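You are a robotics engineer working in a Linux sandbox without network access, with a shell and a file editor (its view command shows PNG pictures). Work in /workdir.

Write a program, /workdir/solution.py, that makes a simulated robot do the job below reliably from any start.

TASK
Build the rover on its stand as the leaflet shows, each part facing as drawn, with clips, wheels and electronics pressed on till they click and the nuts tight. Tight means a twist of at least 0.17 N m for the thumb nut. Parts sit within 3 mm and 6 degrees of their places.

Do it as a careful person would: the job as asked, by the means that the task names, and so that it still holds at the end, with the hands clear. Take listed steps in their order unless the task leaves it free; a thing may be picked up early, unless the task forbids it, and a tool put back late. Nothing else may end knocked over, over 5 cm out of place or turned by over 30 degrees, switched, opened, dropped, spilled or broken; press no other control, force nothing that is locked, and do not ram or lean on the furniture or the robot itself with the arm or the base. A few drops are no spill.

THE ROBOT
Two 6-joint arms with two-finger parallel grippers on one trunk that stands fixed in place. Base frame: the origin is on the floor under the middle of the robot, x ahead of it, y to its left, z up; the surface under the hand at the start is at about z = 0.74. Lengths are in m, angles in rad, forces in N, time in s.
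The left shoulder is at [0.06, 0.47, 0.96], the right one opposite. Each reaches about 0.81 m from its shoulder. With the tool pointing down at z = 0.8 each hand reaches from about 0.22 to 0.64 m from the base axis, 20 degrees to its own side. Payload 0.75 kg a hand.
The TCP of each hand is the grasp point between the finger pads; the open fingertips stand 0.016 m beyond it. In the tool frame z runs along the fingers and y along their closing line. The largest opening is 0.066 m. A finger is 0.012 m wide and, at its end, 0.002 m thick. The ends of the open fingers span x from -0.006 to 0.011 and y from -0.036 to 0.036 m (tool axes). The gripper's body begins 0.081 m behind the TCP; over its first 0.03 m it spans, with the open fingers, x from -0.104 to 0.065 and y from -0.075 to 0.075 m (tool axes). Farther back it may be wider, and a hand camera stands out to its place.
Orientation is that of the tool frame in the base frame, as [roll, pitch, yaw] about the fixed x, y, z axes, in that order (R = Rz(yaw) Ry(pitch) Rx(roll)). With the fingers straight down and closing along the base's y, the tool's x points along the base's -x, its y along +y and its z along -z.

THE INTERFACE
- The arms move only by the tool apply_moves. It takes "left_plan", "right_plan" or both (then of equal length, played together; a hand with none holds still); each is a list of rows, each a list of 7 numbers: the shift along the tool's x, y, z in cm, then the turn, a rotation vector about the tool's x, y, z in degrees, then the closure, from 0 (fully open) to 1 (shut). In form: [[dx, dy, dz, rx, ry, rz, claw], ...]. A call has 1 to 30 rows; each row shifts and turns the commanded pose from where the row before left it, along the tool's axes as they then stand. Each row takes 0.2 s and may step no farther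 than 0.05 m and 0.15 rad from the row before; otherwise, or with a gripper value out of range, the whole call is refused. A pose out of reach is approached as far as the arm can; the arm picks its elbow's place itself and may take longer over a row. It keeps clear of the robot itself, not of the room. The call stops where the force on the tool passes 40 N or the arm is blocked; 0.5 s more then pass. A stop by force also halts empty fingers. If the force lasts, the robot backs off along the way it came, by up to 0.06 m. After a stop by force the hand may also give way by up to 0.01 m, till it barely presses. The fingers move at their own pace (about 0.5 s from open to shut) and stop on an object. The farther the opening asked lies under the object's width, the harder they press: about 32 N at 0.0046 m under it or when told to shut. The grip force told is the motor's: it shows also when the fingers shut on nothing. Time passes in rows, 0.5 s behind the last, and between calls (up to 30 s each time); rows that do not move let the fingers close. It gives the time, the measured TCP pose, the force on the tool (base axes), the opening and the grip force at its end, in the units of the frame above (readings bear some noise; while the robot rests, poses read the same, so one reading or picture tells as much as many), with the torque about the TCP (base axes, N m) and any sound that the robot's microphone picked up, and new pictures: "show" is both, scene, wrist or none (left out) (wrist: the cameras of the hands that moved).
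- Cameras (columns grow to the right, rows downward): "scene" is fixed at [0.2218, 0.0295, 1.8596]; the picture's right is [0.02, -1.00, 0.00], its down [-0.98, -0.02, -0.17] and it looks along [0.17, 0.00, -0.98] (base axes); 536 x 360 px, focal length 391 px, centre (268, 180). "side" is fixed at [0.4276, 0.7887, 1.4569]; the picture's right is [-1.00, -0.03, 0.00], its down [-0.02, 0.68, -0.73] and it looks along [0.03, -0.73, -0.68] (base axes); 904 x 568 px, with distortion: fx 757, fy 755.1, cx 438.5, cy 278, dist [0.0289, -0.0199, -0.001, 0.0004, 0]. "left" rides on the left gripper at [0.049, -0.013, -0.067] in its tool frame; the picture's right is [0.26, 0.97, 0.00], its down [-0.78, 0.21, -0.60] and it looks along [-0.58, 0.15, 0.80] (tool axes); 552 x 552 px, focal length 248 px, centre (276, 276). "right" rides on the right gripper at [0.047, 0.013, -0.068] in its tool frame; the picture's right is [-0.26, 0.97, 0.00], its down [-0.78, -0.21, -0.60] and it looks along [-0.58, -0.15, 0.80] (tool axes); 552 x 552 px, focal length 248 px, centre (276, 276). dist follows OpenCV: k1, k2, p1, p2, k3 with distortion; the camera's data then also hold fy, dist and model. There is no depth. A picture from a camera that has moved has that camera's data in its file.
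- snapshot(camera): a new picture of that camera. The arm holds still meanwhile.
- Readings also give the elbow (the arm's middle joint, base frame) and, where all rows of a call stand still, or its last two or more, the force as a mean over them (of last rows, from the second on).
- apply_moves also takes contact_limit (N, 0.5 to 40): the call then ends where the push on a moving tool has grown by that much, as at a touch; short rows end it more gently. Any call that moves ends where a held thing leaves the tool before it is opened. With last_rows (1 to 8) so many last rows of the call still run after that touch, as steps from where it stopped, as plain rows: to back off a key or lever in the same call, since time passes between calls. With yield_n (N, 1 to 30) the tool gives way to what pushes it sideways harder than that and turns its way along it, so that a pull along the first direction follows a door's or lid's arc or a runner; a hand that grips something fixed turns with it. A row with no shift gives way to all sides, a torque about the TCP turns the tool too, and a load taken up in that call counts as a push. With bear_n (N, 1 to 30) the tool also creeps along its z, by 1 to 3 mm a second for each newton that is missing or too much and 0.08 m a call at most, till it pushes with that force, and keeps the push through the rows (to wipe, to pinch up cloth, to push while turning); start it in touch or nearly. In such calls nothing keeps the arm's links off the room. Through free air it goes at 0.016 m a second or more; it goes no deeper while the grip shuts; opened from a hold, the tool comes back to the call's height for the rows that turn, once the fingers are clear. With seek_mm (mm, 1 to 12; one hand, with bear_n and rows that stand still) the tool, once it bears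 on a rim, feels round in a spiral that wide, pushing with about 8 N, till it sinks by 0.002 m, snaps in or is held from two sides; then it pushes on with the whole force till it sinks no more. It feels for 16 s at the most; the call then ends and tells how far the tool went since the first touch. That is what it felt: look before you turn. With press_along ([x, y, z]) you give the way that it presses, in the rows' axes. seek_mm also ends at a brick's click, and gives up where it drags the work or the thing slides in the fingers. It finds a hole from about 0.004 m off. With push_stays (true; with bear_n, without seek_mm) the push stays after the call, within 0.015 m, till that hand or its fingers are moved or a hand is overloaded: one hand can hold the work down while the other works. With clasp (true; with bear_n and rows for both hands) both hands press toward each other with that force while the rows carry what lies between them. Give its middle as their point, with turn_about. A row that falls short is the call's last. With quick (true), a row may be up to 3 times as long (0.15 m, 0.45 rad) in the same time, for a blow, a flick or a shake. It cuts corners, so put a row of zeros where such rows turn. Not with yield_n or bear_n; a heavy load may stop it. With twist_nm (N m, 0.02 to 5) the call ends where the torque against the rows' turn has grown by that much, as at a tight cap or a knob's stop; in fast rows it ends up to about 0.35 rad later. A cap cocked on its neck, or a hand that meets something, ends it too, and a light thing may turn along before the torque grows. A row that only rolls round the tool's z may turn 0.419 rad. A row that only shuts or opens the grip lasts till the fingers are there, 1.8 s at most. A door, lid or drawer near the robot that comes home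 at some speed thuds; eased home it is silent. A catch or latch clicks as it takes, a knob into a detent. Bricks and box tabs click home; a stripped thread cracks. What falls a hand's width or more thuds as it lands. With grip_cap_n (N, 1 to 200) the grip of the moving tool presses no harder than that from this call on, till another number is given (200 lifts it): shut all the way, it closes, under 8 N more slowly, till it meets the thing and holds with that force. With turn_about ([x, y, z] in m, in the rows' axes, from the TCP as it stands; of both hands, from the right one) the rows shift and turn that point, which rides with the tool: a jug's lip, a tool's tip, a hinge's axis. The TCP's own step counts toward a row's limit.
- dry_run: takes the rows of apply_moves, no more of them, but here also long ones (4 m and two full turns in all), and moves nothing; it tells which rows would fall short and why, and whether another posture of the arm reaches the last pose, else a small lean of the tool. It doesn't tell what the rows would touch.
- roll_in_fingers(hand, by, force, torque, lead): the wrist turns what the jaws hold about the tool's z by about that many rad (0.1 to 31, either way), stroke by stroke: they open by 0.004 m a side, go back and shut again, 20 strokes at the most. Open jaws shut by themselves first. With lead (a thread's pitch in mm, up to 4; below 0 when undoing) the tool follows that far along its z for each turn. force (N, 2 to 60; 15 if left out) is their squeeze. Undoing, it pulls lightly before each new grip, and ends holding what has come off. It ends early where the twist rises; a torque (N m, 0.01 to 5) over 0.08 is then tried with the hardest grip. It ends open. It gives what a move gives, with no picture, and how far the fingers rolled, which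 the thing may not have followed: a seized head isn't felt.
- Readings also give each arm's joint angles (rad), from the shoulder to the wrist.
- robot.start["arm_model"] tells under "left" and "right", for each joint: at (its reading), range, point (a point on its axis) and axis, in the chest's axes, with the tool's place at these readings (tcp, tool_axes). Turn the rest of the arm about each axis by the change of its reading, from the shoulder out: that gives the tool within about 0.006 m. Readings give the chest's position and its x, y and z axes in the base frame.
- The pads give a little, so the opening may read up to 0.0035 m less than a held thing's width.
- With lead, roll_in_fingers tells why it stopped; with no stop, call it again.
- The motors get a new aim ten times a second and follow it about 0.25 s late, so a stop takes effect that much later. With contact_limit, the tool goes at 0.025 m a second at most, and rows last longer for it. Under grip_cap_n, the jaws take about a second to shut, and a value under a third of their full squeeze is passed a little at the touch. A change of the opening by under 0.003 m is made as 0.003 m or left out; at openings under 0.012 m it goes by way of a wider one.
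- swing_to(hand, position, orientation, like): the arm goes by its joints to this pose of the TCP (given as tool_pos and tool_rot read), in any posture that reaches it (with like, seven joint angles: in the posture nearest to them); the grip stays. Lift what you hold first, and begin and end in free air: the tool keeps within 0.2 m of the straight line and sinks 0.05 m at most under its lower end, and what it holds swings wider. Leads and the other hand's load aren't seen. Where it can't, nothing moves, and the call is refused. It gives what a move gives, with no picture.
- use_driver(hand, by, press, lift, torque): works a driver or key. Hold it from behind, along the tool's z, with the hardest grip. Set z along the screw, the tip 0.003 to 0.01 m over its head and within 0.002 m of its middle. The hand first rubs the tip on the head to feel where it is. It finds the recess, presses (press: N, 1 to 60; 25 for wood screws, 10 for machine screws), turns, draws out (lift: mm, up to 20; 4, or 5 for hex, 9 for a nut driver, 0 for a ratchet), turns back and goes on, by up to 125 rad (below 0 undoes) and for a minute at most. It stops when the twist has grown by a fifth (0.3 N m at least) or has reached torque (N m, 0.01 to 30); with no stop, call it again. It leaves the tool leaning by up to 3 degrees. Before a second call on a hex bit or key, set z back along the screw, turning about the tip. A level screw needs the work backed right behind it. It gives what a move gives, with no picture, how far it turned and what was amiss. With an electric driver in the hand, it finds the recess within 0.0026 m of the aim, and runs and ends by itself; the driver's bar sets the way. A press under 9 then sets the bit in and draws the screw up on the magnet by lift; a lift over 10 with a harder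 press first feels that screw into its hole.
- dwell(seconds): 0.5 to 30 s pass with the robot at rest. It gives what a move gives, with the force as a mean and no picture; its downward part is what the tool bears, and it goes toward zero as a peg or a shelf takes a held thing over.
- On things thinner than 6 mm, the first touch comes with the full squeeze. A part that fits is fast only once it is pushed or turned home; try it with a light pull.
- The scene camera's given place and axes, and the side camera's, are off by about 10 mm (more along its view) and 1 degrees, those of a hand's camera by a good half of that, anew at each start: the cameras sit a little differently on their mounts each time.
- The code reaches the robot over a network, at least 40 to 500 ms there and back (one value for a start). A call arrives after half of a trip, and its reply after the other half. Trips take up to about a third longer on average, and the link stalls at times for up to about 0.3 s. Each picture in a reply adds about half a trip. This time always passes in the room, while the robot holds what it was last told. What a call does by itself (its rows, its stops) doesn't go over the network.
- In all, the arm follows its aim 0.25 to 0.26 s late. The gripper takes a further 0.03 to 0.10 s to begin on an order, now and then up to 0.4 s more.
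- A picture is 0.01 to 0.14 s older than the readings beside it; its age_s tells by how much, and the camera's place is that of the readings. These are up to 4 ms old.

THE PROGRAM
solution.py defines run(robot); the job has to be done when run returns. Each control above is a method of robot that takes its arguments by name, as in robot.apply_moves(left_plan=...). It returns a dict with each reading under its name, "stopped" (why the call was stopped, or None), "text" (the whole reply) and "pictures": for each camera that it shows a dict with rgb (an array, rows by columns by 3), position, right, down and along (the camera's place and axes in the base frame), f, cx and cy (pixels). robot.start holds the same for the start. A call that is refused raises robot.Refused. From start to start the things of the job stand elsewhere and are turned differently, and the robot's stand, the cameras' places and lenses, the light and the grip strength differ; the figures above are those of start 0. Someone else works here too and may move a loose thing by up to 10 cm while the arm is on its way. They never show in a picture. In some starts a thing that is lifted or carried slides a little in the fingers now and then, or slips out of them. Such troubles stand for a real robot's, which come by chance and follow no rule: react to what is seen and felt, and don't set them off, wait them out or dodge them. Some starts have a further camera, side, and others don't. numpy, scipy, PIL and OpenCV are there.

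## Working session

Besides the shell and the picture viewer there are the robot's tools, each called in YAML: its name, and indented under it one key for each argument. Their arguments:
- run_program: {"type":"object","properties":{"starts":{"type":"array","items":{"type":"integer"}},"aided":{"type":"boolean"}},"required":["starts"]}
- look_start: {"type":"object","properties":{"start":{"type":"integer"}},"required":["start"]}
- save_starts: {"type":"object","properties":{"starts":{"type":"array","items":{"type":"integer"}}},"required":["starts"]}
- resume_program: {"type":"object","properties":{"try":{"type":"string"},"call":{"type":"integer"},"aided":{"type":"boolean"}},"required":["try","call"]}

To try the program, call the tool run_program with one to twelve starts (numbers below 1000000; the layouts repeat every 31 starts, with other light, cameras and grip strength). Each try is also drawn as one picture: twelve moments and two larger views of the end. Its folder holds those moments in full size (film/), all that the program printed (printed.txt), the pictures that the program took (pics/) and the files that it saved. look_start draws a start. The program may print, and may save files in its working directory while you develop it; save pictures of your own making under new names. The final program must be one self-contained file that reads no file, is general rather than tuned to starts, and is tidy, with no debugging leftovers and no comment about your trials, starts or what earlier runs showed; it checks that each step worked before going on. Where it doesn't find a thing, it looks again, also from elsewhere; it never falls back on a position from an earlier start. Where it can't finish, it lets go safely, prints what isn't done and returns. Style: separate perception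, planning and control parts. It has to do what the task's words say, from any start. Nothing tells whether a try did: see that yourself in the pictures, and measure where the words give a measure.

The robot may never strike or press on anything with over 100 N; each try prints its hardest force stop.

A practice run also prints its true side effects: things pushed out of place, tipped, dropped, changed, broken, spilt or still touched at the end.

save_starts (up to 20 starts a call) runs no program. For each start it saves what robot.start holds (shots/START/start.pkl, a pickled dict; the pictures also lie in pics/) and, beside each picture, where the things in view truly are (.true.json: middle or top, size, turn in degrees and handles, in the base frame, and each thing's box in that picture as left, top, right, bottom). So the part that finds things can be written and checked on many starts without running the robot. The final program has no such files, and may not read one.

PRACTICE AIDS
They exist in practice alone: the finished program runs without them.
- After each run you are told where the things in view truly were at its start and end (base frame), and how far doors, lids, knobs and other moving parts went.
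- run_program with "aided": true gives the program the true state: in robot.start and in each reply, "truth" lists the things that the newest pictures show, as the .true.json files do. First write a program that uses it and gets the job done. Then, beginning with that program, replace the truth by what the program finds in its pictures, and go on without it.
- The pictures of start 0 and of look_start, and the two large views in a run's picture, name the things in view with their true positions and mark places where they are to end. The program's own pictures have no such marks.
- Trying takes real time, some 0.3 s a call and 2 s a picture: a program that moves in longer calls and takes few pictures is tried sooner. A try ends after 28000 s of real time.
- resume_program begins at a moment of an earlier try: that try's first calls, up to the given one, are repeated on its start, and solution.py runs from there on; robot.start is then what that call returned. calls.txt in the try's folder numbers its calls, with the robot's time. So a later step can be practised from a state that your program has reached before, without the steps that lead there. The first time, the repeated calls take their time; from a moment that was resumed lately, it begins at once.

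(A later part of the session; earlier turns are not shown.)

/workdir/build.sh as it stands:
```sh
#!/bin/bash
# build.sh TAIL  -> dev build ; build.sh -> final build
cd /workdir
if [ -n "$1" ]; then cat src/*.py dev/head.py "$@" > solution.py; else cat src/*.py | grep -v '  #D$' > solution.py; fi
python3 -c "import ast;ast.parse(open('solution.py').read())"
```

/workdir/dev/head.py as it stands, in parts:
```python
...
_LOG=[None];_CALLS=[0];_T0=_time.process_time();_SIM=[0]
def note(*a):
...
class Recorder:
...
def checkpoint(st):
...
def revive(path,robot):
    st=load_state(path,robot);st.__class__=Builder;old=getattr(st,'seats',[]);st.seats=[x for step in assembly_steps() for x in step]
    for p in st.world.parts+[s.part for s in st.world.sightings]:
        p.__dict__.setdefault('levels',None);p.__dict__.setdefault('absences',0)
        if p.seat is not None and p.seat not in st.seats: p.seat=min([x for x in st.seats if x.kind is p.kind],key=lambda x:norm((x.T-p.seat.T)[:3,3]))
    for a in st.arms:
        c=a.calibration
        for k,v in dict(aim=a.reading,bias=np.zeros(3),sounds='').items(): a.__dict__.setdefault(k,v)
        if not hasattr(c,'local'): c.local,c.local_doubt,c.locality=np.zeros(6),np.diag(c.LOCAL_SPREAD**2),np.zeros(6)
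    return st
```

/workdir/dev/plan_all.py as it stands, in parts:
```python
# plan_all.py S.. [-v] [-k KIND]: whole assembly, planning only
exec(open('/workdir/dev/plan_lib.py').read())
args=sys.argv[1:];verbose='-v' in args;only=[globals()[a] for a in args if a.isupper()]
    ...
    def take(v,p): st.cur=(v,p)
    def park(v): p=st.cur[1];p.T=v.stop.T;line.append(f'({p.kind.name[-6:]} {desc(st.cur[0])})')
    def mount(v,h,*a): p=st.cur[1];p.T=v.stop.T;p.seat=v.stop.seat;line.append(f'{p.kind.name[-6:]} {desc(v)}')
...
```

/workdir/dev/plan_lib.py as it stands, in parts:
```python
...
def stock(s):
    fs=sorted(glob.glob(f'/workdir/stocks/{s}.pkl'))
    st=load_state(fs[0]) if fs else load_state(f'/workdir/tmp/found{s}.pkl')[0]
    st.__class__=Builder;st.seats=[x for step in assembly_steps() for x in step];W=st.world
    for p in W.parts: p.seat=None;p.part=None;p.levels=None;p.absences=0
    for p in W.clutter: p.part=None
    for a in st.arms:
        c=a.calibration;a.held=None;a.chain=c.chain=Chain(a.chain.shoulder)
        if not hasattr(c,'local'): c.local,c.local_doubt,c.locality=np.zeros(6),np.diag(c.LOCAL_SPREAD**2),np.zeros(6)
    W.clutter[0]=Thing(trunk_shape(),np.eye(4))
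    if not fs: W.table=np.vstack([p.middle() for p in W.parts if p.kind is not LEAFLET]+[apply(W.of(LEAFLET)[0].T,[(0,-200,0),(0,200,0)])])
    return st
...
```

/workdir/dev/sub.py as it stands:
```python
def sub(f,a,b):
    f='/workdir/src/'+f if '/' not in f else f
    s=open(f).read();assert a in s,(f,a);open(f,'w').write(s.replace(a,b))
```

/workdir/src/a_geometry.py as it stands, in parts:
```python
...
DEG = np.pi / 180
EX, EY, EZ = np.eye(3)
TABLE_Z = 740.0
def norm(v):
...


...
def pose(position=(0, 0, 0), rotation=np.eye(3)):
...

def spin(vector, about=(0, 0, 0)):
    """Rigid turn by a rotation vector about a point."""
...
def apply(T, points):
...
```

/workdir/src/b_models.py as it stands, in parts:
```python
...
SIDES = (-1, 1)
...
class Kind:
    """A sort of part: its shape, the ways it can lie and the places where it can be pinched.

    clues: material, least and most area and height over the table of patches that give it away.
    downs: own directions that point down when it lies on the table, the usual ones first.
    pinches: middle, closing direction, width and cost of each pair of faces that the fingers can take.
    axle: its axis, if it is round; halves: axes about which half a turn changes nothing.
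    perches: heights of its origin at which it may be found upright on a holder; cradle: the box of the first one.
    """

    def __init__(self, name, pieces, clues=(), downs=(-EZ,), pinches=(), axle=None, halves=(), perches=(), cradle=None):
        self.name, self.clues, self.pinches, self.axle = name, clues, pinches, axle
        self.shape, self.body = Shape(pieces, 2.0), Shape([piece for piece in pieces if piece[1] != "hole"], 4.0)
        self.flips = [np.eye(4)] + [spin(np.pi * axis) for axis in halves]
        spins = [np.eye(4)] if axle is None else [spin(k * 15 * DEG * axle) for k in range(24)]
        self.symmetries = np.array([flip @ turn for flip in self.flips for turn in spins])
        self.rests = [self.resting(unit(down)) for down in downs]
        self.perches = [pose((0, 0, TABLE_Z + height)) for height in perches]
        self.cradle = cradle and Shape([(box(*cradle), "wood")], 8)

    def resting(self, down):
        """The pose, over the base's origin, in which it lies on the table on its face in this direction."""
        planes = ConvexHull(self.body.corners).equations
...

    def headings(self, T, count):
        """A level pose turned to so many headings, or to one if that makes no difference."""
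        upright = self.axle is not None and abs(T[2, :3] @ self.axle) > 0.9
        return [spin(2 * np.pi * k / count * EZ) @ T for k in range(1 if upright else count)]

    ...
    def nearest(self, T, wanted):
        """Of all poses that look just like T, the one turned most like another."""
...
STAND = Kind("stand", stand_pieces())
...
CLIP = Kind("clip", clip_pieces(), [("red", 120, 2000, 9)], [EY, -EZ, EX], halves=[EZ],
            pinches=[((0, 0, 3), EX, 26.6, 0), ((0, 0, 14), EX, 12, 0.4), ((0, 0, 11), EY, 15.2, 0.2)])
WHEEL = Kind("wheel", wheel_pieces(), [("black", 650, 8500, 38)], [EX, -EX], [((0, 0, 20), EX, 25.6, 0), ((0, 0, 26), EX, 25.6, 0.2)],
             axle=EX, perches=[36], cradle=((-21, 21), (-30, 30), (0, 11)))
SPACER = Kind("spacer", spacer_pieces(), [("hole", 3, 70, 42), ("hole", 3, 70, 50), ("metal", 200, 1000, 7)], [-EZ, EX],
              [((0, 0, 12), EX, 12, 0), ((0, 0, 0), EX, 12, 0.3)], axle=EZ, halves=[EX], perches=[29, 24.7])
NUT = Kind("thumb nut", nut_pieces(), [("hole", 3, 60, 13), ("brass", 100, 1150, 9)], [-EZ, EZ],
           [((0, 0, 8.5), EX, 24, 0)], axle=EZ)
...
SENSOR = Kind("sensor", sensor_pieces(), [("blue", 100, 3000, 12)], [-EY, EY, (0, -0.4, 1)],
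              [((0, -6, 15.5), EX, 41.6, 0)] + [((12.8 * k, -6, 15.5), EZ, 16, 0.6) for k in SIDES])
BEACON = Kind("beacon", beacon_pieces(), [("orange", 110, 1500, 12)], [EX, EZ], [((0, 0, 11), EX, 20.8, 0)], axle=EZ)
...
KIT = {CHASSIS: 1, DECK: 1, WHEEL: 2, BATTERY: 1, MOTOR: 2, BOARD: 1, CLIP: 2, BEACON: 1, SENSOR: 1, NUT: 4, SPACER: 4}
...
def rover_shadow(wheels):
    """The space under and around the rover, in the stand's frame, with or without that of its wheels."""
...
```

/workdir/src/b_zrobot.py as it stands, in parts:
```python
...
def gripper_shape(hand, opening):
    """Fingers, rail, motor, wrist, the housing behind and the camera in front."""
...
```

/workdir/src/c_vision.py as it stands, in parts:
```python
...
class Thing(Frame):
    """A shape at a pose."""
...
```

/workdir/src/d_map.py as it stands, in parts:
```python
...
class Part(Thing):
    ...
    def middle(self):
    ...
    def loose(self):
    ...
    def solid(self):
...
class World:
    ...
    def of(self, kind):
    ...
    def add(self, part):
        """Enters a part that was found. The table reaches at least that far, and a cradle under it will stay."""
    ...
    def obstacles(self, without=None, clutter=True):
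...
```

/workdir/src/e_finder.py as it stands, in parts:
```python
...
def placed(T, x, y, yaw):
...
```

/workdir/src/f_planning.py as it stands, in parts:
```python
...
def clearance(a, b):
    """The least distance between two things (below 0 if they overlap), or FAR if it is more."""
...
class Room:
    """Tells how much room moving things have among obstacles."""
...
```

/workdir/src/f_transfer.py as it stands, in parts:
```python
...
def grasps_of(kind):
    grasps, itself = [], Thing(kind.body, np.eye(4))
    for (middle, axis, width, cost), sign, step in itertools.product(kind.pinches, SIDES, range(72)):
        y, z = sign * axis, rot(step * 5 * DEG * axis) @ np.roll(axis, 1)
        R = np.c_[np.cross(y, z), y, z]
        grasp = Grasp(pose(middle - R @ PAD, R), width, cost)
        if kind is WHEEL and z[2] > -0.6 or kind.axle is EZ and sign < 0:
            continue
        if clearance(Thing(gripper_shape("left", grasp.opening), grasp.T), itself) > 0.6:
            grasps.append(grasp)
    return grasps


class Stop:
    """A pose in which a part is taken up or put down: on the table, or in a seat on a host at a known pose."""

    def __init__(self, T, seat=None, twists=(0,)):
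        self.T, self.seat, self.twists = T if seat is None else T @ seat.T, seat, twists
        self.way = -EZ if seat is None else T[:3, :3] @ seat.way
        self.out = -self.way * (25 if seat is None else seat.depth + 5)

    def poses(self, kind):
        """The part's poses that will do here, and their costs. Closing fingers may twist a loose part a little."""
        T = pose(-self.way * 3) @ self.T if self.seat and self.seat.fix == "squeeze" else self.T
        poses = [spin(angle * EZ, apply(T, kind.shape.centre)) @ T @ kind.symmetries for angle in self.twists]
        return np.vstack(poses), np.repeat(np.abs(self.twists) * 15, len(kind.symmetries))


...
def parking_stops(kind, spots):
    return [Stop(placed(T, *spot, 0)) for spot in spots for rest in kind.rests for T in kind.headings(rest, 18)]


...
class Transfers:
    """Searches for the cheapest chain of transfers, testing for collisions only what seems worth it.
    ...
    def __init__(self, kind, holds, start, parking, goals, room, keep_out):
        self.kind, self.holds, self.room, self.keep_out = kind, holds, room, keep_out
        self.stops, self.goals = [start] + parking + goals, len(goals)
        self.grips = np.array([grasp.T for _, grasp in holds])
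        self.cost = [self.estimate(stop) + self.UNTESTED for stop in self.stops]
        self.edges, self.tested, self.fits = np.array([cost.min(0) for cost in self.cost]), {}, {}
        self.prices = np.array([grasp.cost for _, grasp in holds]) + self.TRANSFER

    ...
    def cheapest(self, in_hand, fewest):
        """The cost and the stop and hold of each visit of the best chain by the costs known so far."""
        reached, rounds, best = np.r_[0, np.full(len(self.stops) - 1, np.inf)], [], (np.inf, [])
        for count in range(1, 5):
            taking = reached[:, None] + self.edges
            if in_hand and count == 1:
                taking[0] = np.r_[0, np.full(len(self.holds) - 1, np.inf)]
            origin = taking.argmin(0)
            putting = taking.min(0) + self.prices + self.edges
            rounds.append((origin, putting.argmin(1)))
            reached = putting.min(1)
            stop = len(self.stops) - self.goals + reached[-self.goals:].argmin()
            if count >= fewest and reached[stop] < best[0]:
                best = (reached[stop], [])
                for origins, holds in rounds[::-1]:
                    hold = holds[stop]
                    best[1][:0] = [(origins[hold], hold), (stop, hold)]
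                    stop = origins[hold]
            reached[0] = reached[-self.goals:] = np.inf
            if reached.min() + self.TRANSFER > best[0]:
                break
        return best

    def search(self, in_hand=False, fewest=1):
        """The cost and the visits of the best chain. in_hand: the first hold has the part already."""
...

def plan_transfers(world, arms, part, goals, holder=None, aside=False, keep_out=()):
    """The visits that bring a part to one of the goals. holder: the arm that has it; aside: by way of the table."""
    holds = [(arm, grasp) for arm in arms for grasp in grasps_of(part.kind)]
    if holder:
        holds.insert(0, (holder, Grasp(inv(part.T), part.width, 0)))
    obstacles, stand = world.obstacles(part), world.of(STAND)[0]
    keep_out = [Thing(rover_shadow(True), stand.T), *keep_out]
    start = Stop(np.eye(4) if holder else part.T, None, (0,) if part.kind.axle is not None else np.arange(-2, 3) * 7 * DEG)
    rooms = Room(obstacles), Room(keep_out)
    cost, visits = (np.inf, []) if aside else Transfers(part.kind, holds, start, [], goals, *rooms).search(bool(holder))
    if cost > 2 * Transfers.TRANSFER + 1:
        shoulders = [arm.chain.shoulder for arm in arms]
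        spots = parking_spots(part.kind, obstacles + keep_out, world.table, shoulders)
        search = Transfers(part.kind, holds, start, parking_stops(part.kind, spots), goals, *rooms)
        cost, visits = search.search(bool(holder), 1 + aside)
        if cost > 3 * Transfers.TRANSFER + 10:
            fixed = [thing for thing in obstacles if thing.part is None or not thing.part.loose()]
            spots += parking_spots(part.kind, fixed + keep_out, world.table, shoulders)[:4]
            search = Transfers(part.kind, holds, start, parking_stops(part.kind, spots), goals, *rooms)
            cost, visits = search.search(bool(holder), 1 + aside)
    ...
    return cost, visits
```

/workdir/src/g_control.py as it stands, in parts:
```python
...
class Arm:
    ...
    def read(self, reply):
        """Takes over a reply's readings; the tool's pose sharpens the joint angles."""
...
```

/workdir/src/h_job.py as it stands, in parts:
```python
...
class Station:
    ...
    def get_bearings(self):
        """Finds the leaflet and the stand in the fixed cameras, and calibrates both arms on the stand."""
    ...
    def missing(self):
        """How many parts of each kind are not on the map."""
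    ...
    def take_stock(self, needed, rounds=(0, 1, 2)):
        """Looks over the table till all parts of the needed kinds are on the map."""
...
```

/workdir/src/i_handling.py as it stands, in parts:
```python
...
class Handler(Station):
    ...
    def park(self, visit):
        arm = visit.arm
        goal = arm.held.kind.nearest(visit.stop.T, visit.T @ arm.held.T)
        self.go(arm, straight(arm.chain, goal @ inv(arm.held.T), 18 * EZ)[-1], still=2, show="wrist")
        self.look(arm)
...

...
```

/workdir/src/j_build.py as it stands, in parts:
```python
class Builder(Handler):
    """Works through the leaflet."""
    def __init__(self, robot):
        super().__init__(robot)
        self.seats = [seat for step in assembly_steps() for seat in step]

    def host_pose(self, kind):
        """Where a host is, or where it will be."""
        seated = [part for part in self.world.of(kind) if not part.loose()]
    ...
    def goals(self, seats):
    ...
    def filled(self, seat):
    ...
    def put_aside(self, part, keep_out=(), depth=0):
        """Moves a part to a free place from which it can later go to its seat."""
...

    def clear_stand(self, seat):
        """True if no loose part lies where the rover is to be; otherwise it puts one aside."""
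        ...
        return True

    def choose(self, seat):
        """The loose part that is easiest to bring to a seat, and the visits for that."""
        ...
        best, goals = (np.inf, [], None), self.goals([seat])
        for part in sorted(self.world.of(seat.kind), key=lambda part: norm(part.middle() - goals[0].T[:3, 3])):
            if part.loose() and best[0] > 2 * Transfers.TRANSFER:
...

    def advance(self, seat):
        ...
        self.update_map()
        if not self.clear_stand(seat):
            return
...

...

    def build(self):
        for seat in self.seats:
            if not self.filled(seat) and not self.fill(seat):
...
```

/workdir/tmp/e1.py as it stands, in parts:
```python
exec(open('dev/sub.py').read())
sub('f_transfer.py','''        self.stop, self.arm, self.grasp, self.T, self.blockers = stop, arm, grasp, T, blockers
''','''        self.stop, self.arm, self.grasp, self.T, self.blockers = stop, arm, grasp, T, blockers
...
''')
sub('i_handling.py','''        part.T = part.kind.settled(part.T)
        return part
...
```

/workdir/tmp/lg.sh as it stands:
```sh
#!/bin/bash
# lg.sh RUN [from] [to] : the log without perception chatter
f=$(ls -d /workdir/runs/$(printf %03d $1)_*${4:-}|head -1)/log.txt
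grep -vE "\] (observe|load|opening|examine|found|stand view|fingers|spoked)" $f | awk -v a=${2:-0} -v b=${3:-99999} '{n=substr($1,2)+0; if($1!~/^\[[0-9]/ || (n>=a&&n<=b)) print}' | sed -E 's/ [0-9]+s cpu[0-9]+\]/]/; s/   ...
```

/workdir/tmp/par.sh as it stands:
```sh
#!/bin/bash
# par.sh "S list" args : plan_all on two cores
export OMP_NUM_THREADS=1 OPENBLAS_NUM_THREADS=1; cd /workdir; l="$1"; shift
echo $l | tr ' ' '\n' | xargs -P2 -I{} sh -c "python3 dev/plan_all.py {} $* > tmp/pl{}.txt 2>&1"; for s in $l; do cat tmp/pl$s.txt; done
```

```bash
cd /workdir
python3 - <<'E'
exec(open('dev/sub.py').read())
f='b_models.py'
sub(f,'''    perches: heights of its origin at which it may be found upright on a holder; cradle: the box of the first one.
    """

    def __init__(self, name, pieces, clues=(), downs=(-EZ,), pinches=(), axle=None, halves=(), perches=(), cradle=None):
        self.name, self.clues, self.pinches, self.axle = name, clues, pinches, axle
''','''    perches: heights of its origin at which it may be found upright on a holder; cradle: the box of the first one.
    leans: by the number of a way to lie, a turn (own axes) with which it may be let go and still sinks into it.
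    """

    def __init__(self, name, pieces, clues=(), downs=(-EZ,), pinches=(), axle=None, halves=(), perches=(), cradle=None,
                 leans=()):
        self.name, self.clues, self.pinches, self.axle, self.leans = name, clues, pinches, axle, dict(leans)
''')
sub(f,'''    def headings(self, T, count):''','''    def grounded(self, T):
        """A pose raised or lowered till it just touches the table."""
        return pose((0, 0, TABLE_Z - apply(T, self.body.corners)[:, 2].min())) @ T

    def headings(self, T, count):''')
sub(f,'''            pinches=[((0, 0, 3), EX, 26.6, 0), ((0, 0, 14), EX, 12, 0.4), ((0, 0, 11), EY, 15.2, 0.2)])''',
'''            pinches=[((0, 0, 3), EX, 26.6, 0), ((0, 0, 14), EX, 12, 0.4), ((0, 0, 11), EY, 15.2, 0.2)]
            + [((0, 2 * k, 11.2), EZ, 13.6, 1.5) for k in SIDES])''')
sub(f,'''[("black", 650, 8500, 38)], [EX, -EX], [((0, 0, 20), EX, 25.6, 0), ((0, 0, 26), EX, 25.6, 0.2)],
             axle''','''[("black", 650, 8500, 38)], [-EZ, EX, -EX],
             [((0, 0, 20), EX, 25.6, 0), ((0, 0, 26), EX, 25.6, 0.2)], axle''')
sub(f,'''[((0, 0, 12), EX, 12, 0), ((0, 0, 0), EX, 12, 0.3)], axle=EZ''','''[((0, 0, 12), EX, 12, 0), ((0, 0, 17), EX, 12, 0.5), ((0, 0, 0), EX, 12, 0.3)], axle=EZ''')
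sub(f,'''              [((0, -6, 15.5), EX, 41.6, 0)] + [((12.8 * k, -6, 15.5), EZ, 16, 0.6) for k in SIDES])''',
'''              [((0, -6, 15.5), EX, 41.6, 0), ((0, -2.5, 15.5), EX, 45, 0.3)]
              + [((17 * k, -2, 15.5), EZ, 21, 2) for k in SIDES], leans={1: -25 * DEG * EX})''')
f='f_transfer.py'
sub(f,'''        if clearance(Thing(gripper_shape("left", grasp.opening), grasp.T), itself) > 0.6:''','''        if (clearance(Thing(gripper_shape("left", grasp.opening), grasp.T), itself) > 0.6
                and clearance(Thing(gripper_shape("left", round(width)), grasp.T), itself) > -0.8):''')
sub(f,'''    def __init__(self, T, seat=None, twists=(0,)):
        self.T, self.seat, self.twists = T if seat is None else T @ seat.T, seat, twists
''','''    def __init__(self, T, seat=None, twists=(0,), becomes=None):
        self.T, self.seat, self.twists, self.becomes = T if seat is None else T @ seat.T, seat, twists, becomes or self
''')
sub(f,'''    """A pose in which a part is taken up or put down: on the table, or in a seat on a host at a known pose."""''',
'''    """A pose in which a part is taken up or put down: on the table, or in a seat on a host at a known pose.

    becomes: the stop into which a part sinks when it is let go here.
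    """''')
sub(f,'''    return [Stop(placed(T, *spot, 0)) for spot in spots for rest in kind.rests for T in kind.headings(rest, 18)]
''','''    stops = []
    for spot, (number, rest) in itertools.product(spots, enumerate(kind.rests)):
        for T in kind.headings(rest, 18):
            stops.append(Stop(placed(T, *spot, 0)))
            if number in kind.leans:
                stops.append(Stop(kind.grounded(stops[-1].T @ spin(kind.leans[number], kind.shape.centre)), becomes=stops[-1]))
    return stops
''')
sub(f,'''        self.grips = np.array([grasp.T for _, grasp in holds])
''','''        self.becomes = np.array([self.stops.index(stop.becomes) for stop in self.stops])
        self.grips = np.array([grasp.T for _, grasp in holds])
''')
sub(f,"            taking = reached[:, None] + self.edges\n","            taking = reached[:, None] + self.edges[self.becomes]\n")
sub(f,"best[1][:0] = [(origins[hold], hold), (stop, hold)]","best[1][:0] = [(self.becomes[origins[hold]], hold), (stop, hold)]")
f='j_build.py'
sub(f,'''key=lambda part: norm(part.middle() - goals[0].T[:3, 3])):''','''key=lambda part: part.middle()[1] * np.sign(seat.T[0, 3])):''')
f='i_handling.py'
sub(f,'''        goal = arm.held.kind.nearest(visit.stop.T, visit.T @ arm.held.T)
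''','''        goal = arm.held.kind.nearest(visit.stop.T, visit.T @ arm.held.T)
''')
sub('dev/plan_all.py',"p.T=v.stop.T;line.append(f'({p.kind","p.T=v.stop.becomes.T;line.append(f'({p.kind")
E
python3 - <<'E'
exec(open('/workdir/dev/lib.py').read())
s=SENSOR;T=s.grounded(s.rests[1]@spin(s.leans[1],s.shape.centre));print('up in own frame',T[2,:3],[r[2,:3] for r in s.rests]);print(WHEEL.rests[0])
import collections
for k in KIT: print(k.name,collections.Counter(round(g.width) for g in grasps_of(k)))
E
time tmp/par.sh "0 1 2 6 8 9 12 17 19 23 26" | cut -c1-300
```

```text
up in own frame [ 0.   -0.9  -0.43] [array([0., 1., 0.]), array([-0.  , -1.  , -0.01]), array([ 0.  ,  0.19, -0.98])]
[[  1.     0.     0.    -0.  ]
 [  0.     1.     0.1   -0.  ]
 [  0.    -0.1    1.   772.42]
 [  0.     0.     0.     1.  ]]
chassis Counter({58: 28})
upper deck Counter({10: 68, 44: 61})
wheel Counter({26: 84})
battery Counter({38: 720})
motor Counter({19: 234, 22: 144})
board Counter({53: 576})
clip Counter({27: 144, 15: 144, 14: 20, 12: 10})
beacon Counter({21: 72})
sensor Counter({21: 190, 45: 144, 42: 118})
thumb nut Counter({24: 72})
spacer Counter({12: 216})
===== 0 stand [528. 102.] missing ['thumb nut']
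  FAIL spacer [-38.  -71.5] no spacer can be brought to its seat
  FAIL thumb nut [ 38.  -71.5] no thumb nut can be brought to its seat
  26 transfers 37s: (attery lw38t10), (clip lw27t0), (clip lw27t0), (sensor rw45t50), (wheel rw26t0), (board lw53t25), (r deck rw10t16), (mb nut rw24t5), (sensor lw42t46)
===== 1 stand [532. -98.] missing []
  FAIL spacer [-38.  -71.5] no spacer can be brought to its seat
  29 transfers 41s: (motor rw19t10), (beacon rw21t8), (hassis lw58t20), (hassis rw58t37), (attery lw38t0), (clip rw27t0), (clip lw27t0), (sensor rw45t40), (wheel lw26t5), (sensor rw42t41)
===== 2 stand [529. -50.] missing []
  31 transfers 22s: (clip lw27t20), (clip rw27t0), (motor rw19t5), (hassis lw58t10), (attery lw38t0), (clip rw27t15), (r deck rw44t7), (mb nut rw24t10), (sensor rw42t0), (sensor rw42t40), (sensor lw42t41)
===== 6 stand [483. 100.] missing ['spacer']
  26 transfers 13s: (clip lw27t0), (beacon lw21t4), (clip lw27t5), (mb nut rw24t5), (beacon lw21t4), (sensor rw45t50), (sensor rw42t41)
===== 8 stand [425.  -0.] missing ['spacer']
  FAIL thumb nut [-38.  -71.5] no thumb nut can be brought to its seat
  24 transfers 28s: (attery rw38t0), (clip rw27t10), (clip lw14t10), (board lw53t20), (sensor rw45t40), (sensor rw42t36)
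===== 9 stand [524.  -3.] missing ['thumb nut']
  24 transfers 14s: (clip lw27t10), (clip lw14t0), (r deck rw44t0), (sensor rw45t40), (sensor rw42t41)
===== 12 stand [477.  52.] missing ['thumb nut', 'spacer']
  23 transfers 14s: (clip lw27t0), (board rw53t5), (sensor rw42t5), (sensor rw45t40), (sensor rw42t41)
===== 17 stand [520. -97.] missing ['spacer']
  29 transfers 27s: (r deck rw44t0), (mb nut rw24t10), (spacer rw12t10), (attery rw38t15), (hassis lw58t0), (clip lw27t0), (wheel lw26t0), (sensor rw42t0), (sensor rw45t40), (sensor rw42t41)
===== 19 stand [476.   3.] missing []
  24 transfers 23s: (r deck rw44t20), (sensor rw45t15), (sensor rw45t40), (sensor rw42t41)
===== 23 stand [427. -50.] missing []
  25 transfers 17s: (motor lw19t0), (clip rw14t10), (r deck rw44t11), (sensor rw42t35), (sensor lw42t36)
===== 26 stand [ 474. -101.] missing []
  28 transfers 36s: (attery rw38t5), (clip rw27t0), (spacer lw12t55), (hassis lw58t0), (clip lw27t0), (sensor rw21t5), (sensor lw42t30), (sensor lw42t41)
real	2m33.367s
user	2m48.354s
sys	0m12.769s
```

```bash
cd /workdir && python3 - <<'E'
exec(open('dev/sub.py').read())
f='f_transfer.py'
sub(f,'''def plan_transfers(''','''def graspable(arms, part, obstacles):
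    """Whether a hand can take a part up without much trouble among these obstacles."""
    holds, stop, room = [(arm, grasp) for arm in arms for grasp in grasps_of(part.kind)], Stop(part.T), Room(obstacles)
    return Transfers(part.kind, holds, stop, [], [stop], room, room).search()[0] < Transfers.TRANSFER + 6


def plan_transfers(''')
f='j_build.py'
s=open('src/'+f).read()
a=s.index("    def clear_stand(");b=s.index("    def choose(")
s=s[:a]+'''    def endangered(self, part):
        """Whether a loose part lies where the rover is to be, or where it will be out of the hands' reach in its turn."""
        kinds, stand = [seat.kind for seat in self.seats], self.world.of(STAND)[0]
        earlier = self.seats[:kinds.index(part.kind)]
        if not earlier or norm(part.middle() - stand.middle()) > 260:
            return False
        if clearance(part.solid(), Thing(rover_shadow(len(earlier) >= kinds.index(WHEEL)), stand.T)) < 8:
            return True
        fixed = [thing for thing in self.world.obstacles() if thing.part is None or not thing.part.loose()]
        rover = [Thing(seat.kind.body, self.host_pose(seat.host) @ seat.T) for seat in earlier if not self.filled(seat)]
        return not graspable(self.arms, part, fixed + rover) and graspable(self.arms, part, fixed)

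    def clear_stand(self):
        """True if no loose part is endangered by the rover; otherwise it puts one aside."""
        for part in self.world.parts:
            if part.loose() and part not in self.cleared:
                self.cleared.add(part)
                if self.endangered(part):
                    self.put_aside(part)
                    return False
        return True

'''+s[b:]
open('src/'+f,'w').write(s)
sub(f,"        if not self.clear_stand(seat):","        if not self.clear_stand():")
sub(f,'''                self.cleared.add(part)
                if self.endangered(part):
                    self.put_aside(part)
                    return False
''','''                if self.endangered(part):
                    self.put_aside(part)
                    return False
                self.cleared.add(part)
''')
sub(f,"for seat in step]\n\n    def host_pose","for seat in step]\n        self.cleared = set()\n\n    def host_pose")
sub(f,'''    def build(self):
''','''    def prepare(self):
        """Calibrates the arms and maps the table. A nut may lie hidden under the deck till that is taken away."""
        self.get_bearings()
        self.take_stock(KIT, (0, 1))
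        self.take_stock(set(KIT) - {NUT}, (2,))

    def build(self):
''')
sub('dev/head.py',"    for p in st.world.parts+[s.part","    st.__dict__.setdefault('cleared',set())\n    for p in st.world.parts+[s.part")
sub('dev/plan_lib.py',"W=st.world\n    for p in W.parts: p.seat","W=st.world;st.cleared=set()\n    for p in W.parts: p.seat")
sub('dev/plan_all.py',"p.T=v.stop.becomes.T;","p.T=v.stop.becomes.T;st.cleared.discard(p);")
E
cat > dev/t_survey.py <<'E'
def run(robot):
    _LOG[0]=open('log.txt','w');robot=Recorder(robot)
    try:
        st=Builder(robot);st.prepare();checkpoint(st)
        print(_CALLS[0],[k.name for k in st.missing()],len(st.world.parts))
    except Exception: note(_tb.format_exc());print('FAILED')
E
./build.sh dev/t_survey.py; tmp/par.sh "0 1 8 26" | cut -c1-300; df -h /workdir | tail -1; du -sh runs
```

```text
===== 0 stand [528. 102.] missing ['thumb nut']
  FAIL thumb nut [ 38.  -71.5] no thumb nut can be brought to its seat
  28 transfers 17s: (attery lw38t10), (sensor rw45t50), (spacer lw12t25), (clip lw27t0), (clip lw27t0), (wheel rw26t0), (r deck rw10t26), (mb nut rw24t5), (sensor rw42t14), (sensor lw42t36)
===== 1 stand [532. -98.] missing []
  31 transfers 15s: (motor rw19t10), (beacon rw21t8), (sensor rw45t40), (spacer rw12t30), (motor rw19t20), (hassis lw58t20), (attery lw38t0), (clip rw27t0), (clip lw27t0), (wheel lw26t5), (sensor rw42t41)
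===== 8 stand [425.  -0.] missing ['spacer']
  26 transfers 19s: (attery rw38t0), (mb nut rw24t25), (clip rw27t10), (clip lw14t10), (board lw53t20), (sensor rw45t40), (sensor rw42t36)
===== 26 stand [ 474. -101.] missing []
  28 transfers 23s: (attery rw38t5), (clip rw27t0), (spacer lw12t55), (hassis lw58t0), (clip lw27t0), (sensor rw21t5), (sensor lw42t30), (sensor lw42t41)
/dev/vda        252G  3.8G   78G   5% /
1.6G	runs
```

```bash
cd /workdir && python3 - <<'E'
exec(open('dev/sub.py').read())
f='f_transfer.py'
sub(f,'''def graspable(arms, part, obstacles):
    """Whether a hand can take a part up without much trouble among these obstacles."""''','''def grasp_cost(arms, part, obstacles):
    """How hard it is to take a part up, and put it down again, among these obstacles."""''')
sub(f,".search()[0] < Transfers.TRANSFER + 6",".search()[0]")
sub('j_build.py',"return not graspable(self.arms, part, fixed + rover) and graspable(self.arms, part, fixed)","return grasp_cost(self.arms, part, fixed + rover) > grasp_cost(self.arms, part, fixed) + 4")
E
./build.sh dev/t_survey.py; tmp/par.sh "0" -v | cut -c1-300
```

```text
===== 0 stand [528. 102.] missing ['thumb nut']
  FAIL thumb nut [ 38.  -71.5] no thumb nut can be brought to its seat
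    PICK [655. 109. 740.] up [-0.  0.  1.] lw24t-40:chass,clip,motor,space,stand,thumb,upper,wheel/batte,chass,clip,motor,space,stand,thumb,upper,wheel lw24t-30:chass,clip,motor,space,stand,thumb,upper,wheel/batte,chass,clip,motor,space,stand,thumb,upper,wheel lw24t30:chass,motor,space,stand,thumb,u
    SEAT [456.  64. 830.] up [ 0. -0.  1.] lw24t-70:chass,upper,wheel/chass,upper lw24t-60:OK9 lw24t-50:OK13 lw24t-40:OK22 lw24t-30:OK23 lw24t-20:OK27 lw24t-10:OK32 lw24t0:OK46 lw24t10:OK35 lw24t20:OK29 lw24t30:OK27 lw24t40:OK25 lw24t50:OK15 lw24t60:OK11 lw24t70:OK1 rw24t-60:OK14 rw24t-50:OK12 rw24t
  28 transfers 17s: (attery lw38t10), (sensor rw45t50), (spacer lw12t25), (clip lw27t0), (clip lw27t0), (wheel rw26t0), (r deck rw10t26), (mb nut rw24t5), (sensor rw42t14), (sensor lw42t36)
```

run_program:
  starts: [3,5,7,10,11,13]

```text
start 3: the program ran to its end; ended at 363 s after 110 calls; force stops 0; side effects: none; picture: runs/021_start3/film.png
truly, at the start (base frame, m): rover chassis middle [0.501, 0.183, 0.784], turned -90.0 degrees; upper deck middle [0.576, -0.415, 0.756], turned -50.0 degrees; rover battery middle [0.313, 0.175, 0.75], turned -177.0 degrees; rover motor middle [0.299, 0.099, 0.751], turned 39.0 degrees; rover motor middle [0.368, -0.021, 0.751], turned 157.0 degrees; tall spacer middle [0.593, 0.032, 0.761], turned -79.0 degrees; tall spacer middle [0.386, 0.244, 0.761], turned -136.0 degrees; tall spacer middle [0.344, 0.278, 0.761], turned 77.0 degrees; tall spacer middle [0.526, 0.067, 0.746], turned 0.0 degrees; rover wheel middle [0.335, 0.358, 0.776], turned -169.0 degrees; motor clip middle [0.377, 0.091, 0.748], turned 171.0 degrees; rover wheel middle [0.348, -0.35, 0.776], turned 12.0 degrees; motor clip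 middle [0.318, -0.082, 0.748], turned -61.0 degrees; thumb nut middle [0.412, -0.12, 0.746], turned -155.0 degrees; thumb nut middle [0.279, -0.344, 0.746], turned -33.0 degrees; thumb nut middle [0.337, -0.156, 0.746], turned -174.0 degrees
truly, at the end (base frame, m): rover chassis middle [0.501, 0.183, 0.784], turned -90.0 degrees; upper deck middle [0.576, -0.415, 0.756], turned -50.0 degrees; rover battery middle [0.313, 0.175, 0.75], turned -177.0 degrees; rover motor middle [0.299, 0.099, 0.751], turned 39.0 degrees; rover motor middle [0.368, -0.021, 0.751], turned 157.0 degrees; tall spacer middle [0.593, 0.032, 0.761], turned -79.0 degrees; tall spacer middle [0.386, 0.244, 0.761], turned -136.0 degrees; tall spacer middle [0.344, 0.278, 0.761], turned 77.0 degrees; tall spacer middle [0.526, 0.067, 0.746], turned 0.0 degrees; rover wheel middle [0.335, 0.358, 0.776], turned -169.0 degrees; motor clip middle [0.377, 0.091, 0.748], turned 171.0 degrees; rover wheel middle [0.348, -0.35, 0.776], turned 12.0 degrees; motor clip middle [0.318, -0.082, 0.748], turned -61.0 degrees; thumb nut middle [0.412, -0.12, 0.746], turned -155.0 degrees; thumb nut middle [0.279, -0.344, 0.746], turned -33.0 degrees; thumb nut middle [0.337, -0.156, 0.746], turned -174.0 degrees
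110 ['spacer'] 24

start 5: the program ran to its end; ended at 151 s after 42 calls; force stops 0; side effects: none; picture: runs/021_start5/film.png
truly, at the start (base frame, m): rover chassis middle [0.541, 0.204, 0.784], turned -95.0 degrees; upper deck middle [0.493, -0.208, 0.768], turned -102.0 degrees; rover battery middle [0.279, 0.263, 0.75], turned 84.0 degrees; rover motor middle [0.336, 0.062, 0.751], turned 5.0 degrees; rover motor middle [0.324, -0.135, 0.751], turned 169.0 degrees; tall spacer middle [0.596, 0.377, 0.761], turned 94.0 degrees; tall spacer middle [0.389, 0.168, 0.761], turned -39.0 degrees; tall spacer middle [0.51, 0.118, 0.761], turned -52.0 degrees; tall spacer middle [0.659, 0.302, 0.761], turned 45.0 degrees; rover wheel middle [0.381, 0.298, 0.776], turned -169.0 degrees; motor clip middle [0.282, -0.054, 0.748], turned -2.0 degrees; rover wheel middle [0.339, -0.311, 0.776], turned 16.0 degrees; motor clip middle [0.378, -0.008, 0.748], turned -86.0 degrees; thumb nut middle [0.587, -0.1, 0.746], turned 27.0 degrees; thumb nut middle [0.537, -0.109, 0.746], turned 104.0 degrees; thumb nut middle [0.328, -0.401, 0.746], turned 176.0 degrees
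truly, at the end (base frame, m): rover chassis middle [0.541, 0.204, 0.784], turned -95.0 degrees; upper deck middle [0.493, -0.208, 0.768], turned -102.0 degrees; rover battery middle [0.279, 0.263, 0.75], turned 84.0 degrees; rover motor middle [0.336, 0.062, 0.751], turned 5.0 degrees; rover motor middle [0.324, -0.135, 0.751], turned 169.0 degrees; tall spacer middle [0.596, 0.377, 0.761], turned 94.0 degrees; tall spacer middle [0.389, 0.168, 0.761], turned -39.0 degrees; tall spacer middle [0.51, 0.118, 0.761], turned -52.0 degrees; tall spacer middle [0.659, 0.302, 0.761], turned 45.0 degrees; rover wheel middle [0.381, 0.298, 0.776], turned -169.0 degrees; motor clip middle [0.282, -0.054, 0.748], turned -2.0 degrees; rover wheel middle [0.339, -0.311, 0.776], turned 16.0 degrees; motor clip middle [0.378, -0.008, 0.748], turned -86.0 degrees; thumb nut middle [0.587, -0.1, 0.746], turned 27.0 degrees; thumb nut middle [0.537, -0.109, 0.746], turned 104.0 degrees; thumb nut middle [0.328, -0.401, 0.746], turned 176.0 degrees
42 [] 24

start 7: the program ran to its end; ended at 171 s after 43 calls; force stops 0; side effects: none; picture: runs/021_start7/film.png
truly, at the start (base frame, m): rover chassis middle [0.484, 0.18, 0.784], turned -96.0 degrees; upper deck middle [0.591, -0.398, 0.756], turned -177.0 degrees; rover battery middle [0.318, 0.233, 0.75], turned 49.0 degrees; rover motor middle [0.303, 0.107, 0.751], turned 14.0 degrees; rover motor middle [0.296, 0.017, 0.751], turned -169.0 degrees; tall spacer middle [0.602, 0.074, 0.761], turned -145.0 degrees; tall spacer middle [0.365, 0.17, 0.761], turned 146.0 degrees; tall spacer middle [0.646, 0.321, 0.761], turned 48.0 degrees; tall spacer middle [0.37, 0.295, 0.761], turned -29.0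 degrees; rover wheel middle [0.304, 0.347, 0.776], turned 169.0 degrees; motor clip middle [0.613, -0.03, 0.748], turned 74.0 degrees; rover wheel middle [0.34, -0.378, 0.776], turned 28.0 degrees; motor clip middle [0.391, 0.069, 0.748], turned 94.0 degrees; thumb nut middle [0.61, 0.033, 0.746], turned 27.0 degrees; thumb nut middle [0.579, -0.117, 0.746], turned 136.0 degrees; thumb nut middle [0.603, -0.227, 0.746], turned 148.0 degrees
truly, at the end (base frame, m): rover chassis middle [0.484, 0.18, 0.784], turned -96.0 degrees; upper deck middle [0.591, -0.398, 0.756], turned -177.0 degrees; rover battery middle [0.318, 0.233, 0.75], turned 49.0 degrees; rover motor middle [0.303, 0.107, 0.751], turned 14.0 degrees; rover motor middle [0.296, 0.017, 0.751], turned -169.0 degrees; tall spacer middle [0.602, 0.074, 0.761], turned -145.0 degrees; tall spacer middle [0.365, 0.17, 0.761], turned 146.0 degrees; tall spacer middle [0.646, 0.321, 0.761], turned 48.0 degrees; tall spacer middle [0.37, 0.295, 0.761], turned -29.0 degrees; rover wheel middle [0.304, 0.347, 0.776], turned 169.0 degrees; motor clip middle [0.613, -0.03, 0.748], turned 74.0 degrees; rover wheel middle [0.34, -0.378, 0.776], turned 28.0 degrees; motor clip middle [0.391, 0.069, 0.748], turned 94.0 degrees; thumb nut middle [0.61, 0.033, 0.746], turned 27.0 degrees; thumb nut middle [0.579, -0.117, 0.746], turned 136.0 degrees; thumb nut middle [0.603, -0.227, 0.746], turned 148.0 degrees
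43 [] 25

start 10: the program ran to its end; ended at 372 s after 112 calls; force stops 0; side effects: none; picture: runs/021_start10/film.png
truly, at the start (base frame, m): rover chassis middle [0.381, 0.156, 0.784], turned -84.0 degrees; upper deck middle [0.587, -0.46, 0.768], turned -152.0 degrees; rover battery middle [0.4, 0.425, 0.75], turned -151.0 degrees; rover motor middle [0.266, 0.041, 0.751], turned -11.0 degrees; rover motor middle [0.298, -0.168, 0.751], turned 128.0 degrees; tall spacer middle [0.322, -0.096, 0.761], turned 107.0 degrees; tall spacer middle [0.516, 0.36, 0.761], turned -128.0 degrees; tall spacer middle [0.226, 0.227, 0.761], turned -141.0 degrees; tall spacer middle [0.255, 0.33, 0.761], turned 105.0 degrees; rover wheel middle [0.325, 0.338, 0.776], turned 163.0 degrees; motor clip middle [0.359, 0.016, 0.748], turned 167.0 degrees; rover wheel middle [0.345, -0.266, 0.776], turned 19.0 degrees; motor clip middle [0.466, 0.045, 0.748], turned 30.0 degrees; thumb nut middle [0.536, -0.489, 0.746], turned 129.0 degrees; thumb nut middle [0.37, -0.144, 0.746], turned 75.0 degrees; thumb nut middle [0.565, -0.307, 0.746], turned 122.0 degrees
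truly, at the end (base frame, m): rover chassis middle [0.381, 0.156, 0.784], turned -84.0 degrees; upper deck middle [0.587, -0.46, 0.768], turned -152.0 degrees; rover battery middle [0.4, 0.425, 0.75], turned -151.0 degrees; rover motor middle [0.266, 0.041, 0.751], turned -11.0 degrees; rover motor middle [0.298, -0.168, 0.751], turned 128.0 degrees; tall spacer middle [0.322, -0.096, 0.761], turned 107.0 degrees; tall spacer middle [0.516, 0.36, 0.761], turned -128.0 degrees; tall spacer middle [0.226, 0.227, 0.761], turned -141.0 degrees; tall spacer middle [0.255, 0.33, 0.761], turned 105.0 degrees; rover wheel middle [0.325, 0.338, 0.776], turned 163.0 degrees; motor clip middle [0.359, 0.016, 0.748], turned 167.0 degrees; rover wheel middle [0.345, -0.266, 0.776], turned 19.0 degrees; motor clip middle [0.466, 0.045, 0.748], turned 30.0 degrees; thumb nut middle [0.536, -0.489, 0.746], turned 129.0 degrees; thumb nut middle [0.37, -0.144, 0.746], turned 75.0 degrees; thumb nut middle [0.565, -0.307, 0.746], turned 122.0 degrees
112 ['thumb nut', 'spacer'] 23

start 11: the program ran to its end; ended at 360 s after 111 calls; force stops 0; side effects: none; picture: runs/021_start11/film.png
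truly, at the start (base frame, m): rover chassis middle [0.481, 0.099, 0.784], turned -88.0 degrees; upper deck middle [0.43, -0.149, 0.766], turned 89.0 degrees; rover battery middle [0.27, 0.152, 0.75], turned -80.0 degrees; rover motor middle [0.24, 0.072, 0.751], turned 19.0 degrees; rover motor middle [0.25, -0.115, 0.751], turned 161.0 degrees; tall spacer middle [0.334, 0.07, 0.761], turned 178.0 degrees; tall spacer middle [0.492, 0.387, 0.761], turned 147.0 degrees; tall spacer middle [0.318, 0.001, 0.761], turned -122.0 degrees; tall spacer middle [0.226, 0.338, 0.761], turned 162.0 degrees; rover wheel middle [0.291, 0.322, 0.776], turned -172.0 degrees; motor clip middle [0.269, -0.346, 0.748], turned 75.0 degrees; rover wheel middle [0.281, -0.431, 0.776], turned -29.0 degrees; motor clip middle [0.245, 0.239, 0.748], turned -21.0 degrees; thumb nut middle [0.62, -0.452, 0.746], turned 151.0 degrees; thumb nut middle [0.482, -0.511, 0.746], turned -125.0 degrees; thumb nut middle [0.556, -0.114, 0.746], turned 169.0 degrees
truly, at the end (base frame, m): rover chassis middle [0.481, 0.102, 0.784], turned -94.0 degrees; upper deck middle [0.43, -0.149, 0.766], turned 89.0 degrees; rover battery middle [0.27, 0.152, 0.75], turned -80.0 degrees; rover motor middle [0.24, 0.072, 0.751], turned 19.0 degrees; rover motor middle [0.25, -0.115, 0.751], turned 161.0 degrees; tall spacer middle [0.334, 0.07, 0.761], turned 178.0 degrees; tall spacer middle [0.492, 0.387, 0.761], turned 147.0 degrees; tall spacer middle [0.318, 0.001, 0.761], turned -122.0 degrees; tall spacer middle [0.226, 0.338, 0.761], turned 162.0 degrees; rover wheel middle [0.291, 0.322, 0.776], turned -172.0 degrees; motor clip middle [0.269, -0.346, 0.748], turned 75.0 degrees; rover wheel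 middle [0.281, -0.431, 0.776], turned -29.0 degrees; motor clip middle [0.245, 0.239, 0.748], turned -21.0 degrees; thumb nut middle [0.62, -0.452, 0.746], turned 151.0 degrees; thumb nut middle [0.482, -0.511, 0.746], turned -125.0 degrees; thumb nut middle [0.556, -0.114, 0.746], turned 169.0 degrees
111 [] 25

start 13: the program ran to its end; ended at 401 s after 114 calls; force stops 0; side effects: none; picture: runs/021_start13/film.png
truly, at the start (base frame, m): rover chassis middle [0.432, 0.17, 0.784], turned -88.0 degrees; upper deck middle [0.616, -0.402, 0.756], turned -55.0 degrees; rover battery middle [0.553, 0.328, 0.75], turned -126.0 degrees; rover motor middle [0.301, -0.067, 0.751], turned 47.0 degrees; rover motor middle [0.324, -0.14, 0.751], turned 155.0 degrees; tall spacer middle [0.509, 0.251, 0.761], turned -163.0 degrees; tall spacer middle [0.287, 0.149, 0.761], turned -105.0 degrees; tall spacer middle [0.355, 0.086, 0.761], turned -132.0 degrees; tall spacer middle [0.225, 0.068, 0.761], turned -114.0 degrees; rover wheel middle [0.25, 0.223, 0.776], turned -168.0 degrees; motor clip middle [0.344, -0.198, 0.748], turned -58.0 degrees; rover wheel middle [0.309, -0.395, 0.776], turned -10.0 degrees; motor clip middle [0.332, 0.042, 0.748], turned 70.0 degrees; thumb nut middle [0.32, -0.305, 0.746], turned -6.0 degrees; thumb nut middle [0.462, -0.162, 0.746], turned -37.0 degrees; thumb nut middle [0.29, -0.497, 0.746], turned 169.0 degrees
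truly, at the end (base frame, m): rover chassis middle [0.432, 0.17, 0.784], turned -88.0 degrees; upper deck middle [0.616, -0.402, 0.756], turned -55.0 degrees; rover battery middle [0.553, 0.328, 0.75], turned -126.0 degrees; rover motor middle [0.301, -0.067, 0.751], turned 47.0 degrees; rover motor middle [0.324, -0.14, 0.751], turned 155.0 degrees; tall spacer middle [0.509, 0.251, 0.761], turned -163.0 degrees; tall spacer middle [0.287, 0.149, 0.761], turned -105.0 degrees; tall spacer middle [0.355, 0.086, 0.761], turned -132.0 degrees; tall spacer middle [0.225, 0.068, 0.761], turned -114.0 degrees; rover wheel middle [0.25, 0.223, 0.776], turned -168.0 degrees; motor clip middle [0.344, -0.198, 0.748], turned -58.0 degrees; rover wheel middle [0.309, -0.395, 0.776], turned -10.0 degrees; motor clip middle [0.332, 0.042, 0.748], turned 70.0 degrees; thumb nut middle [0.32, -0.305, 0.746], turned -6.0 degrees; thumb nut middle [0.462, -0.162, 0.746], turned -37.0 degrees; thumb nut middle [0.29, -0.497, 0.746], turned 169.0 degrees
114 [] 25
```

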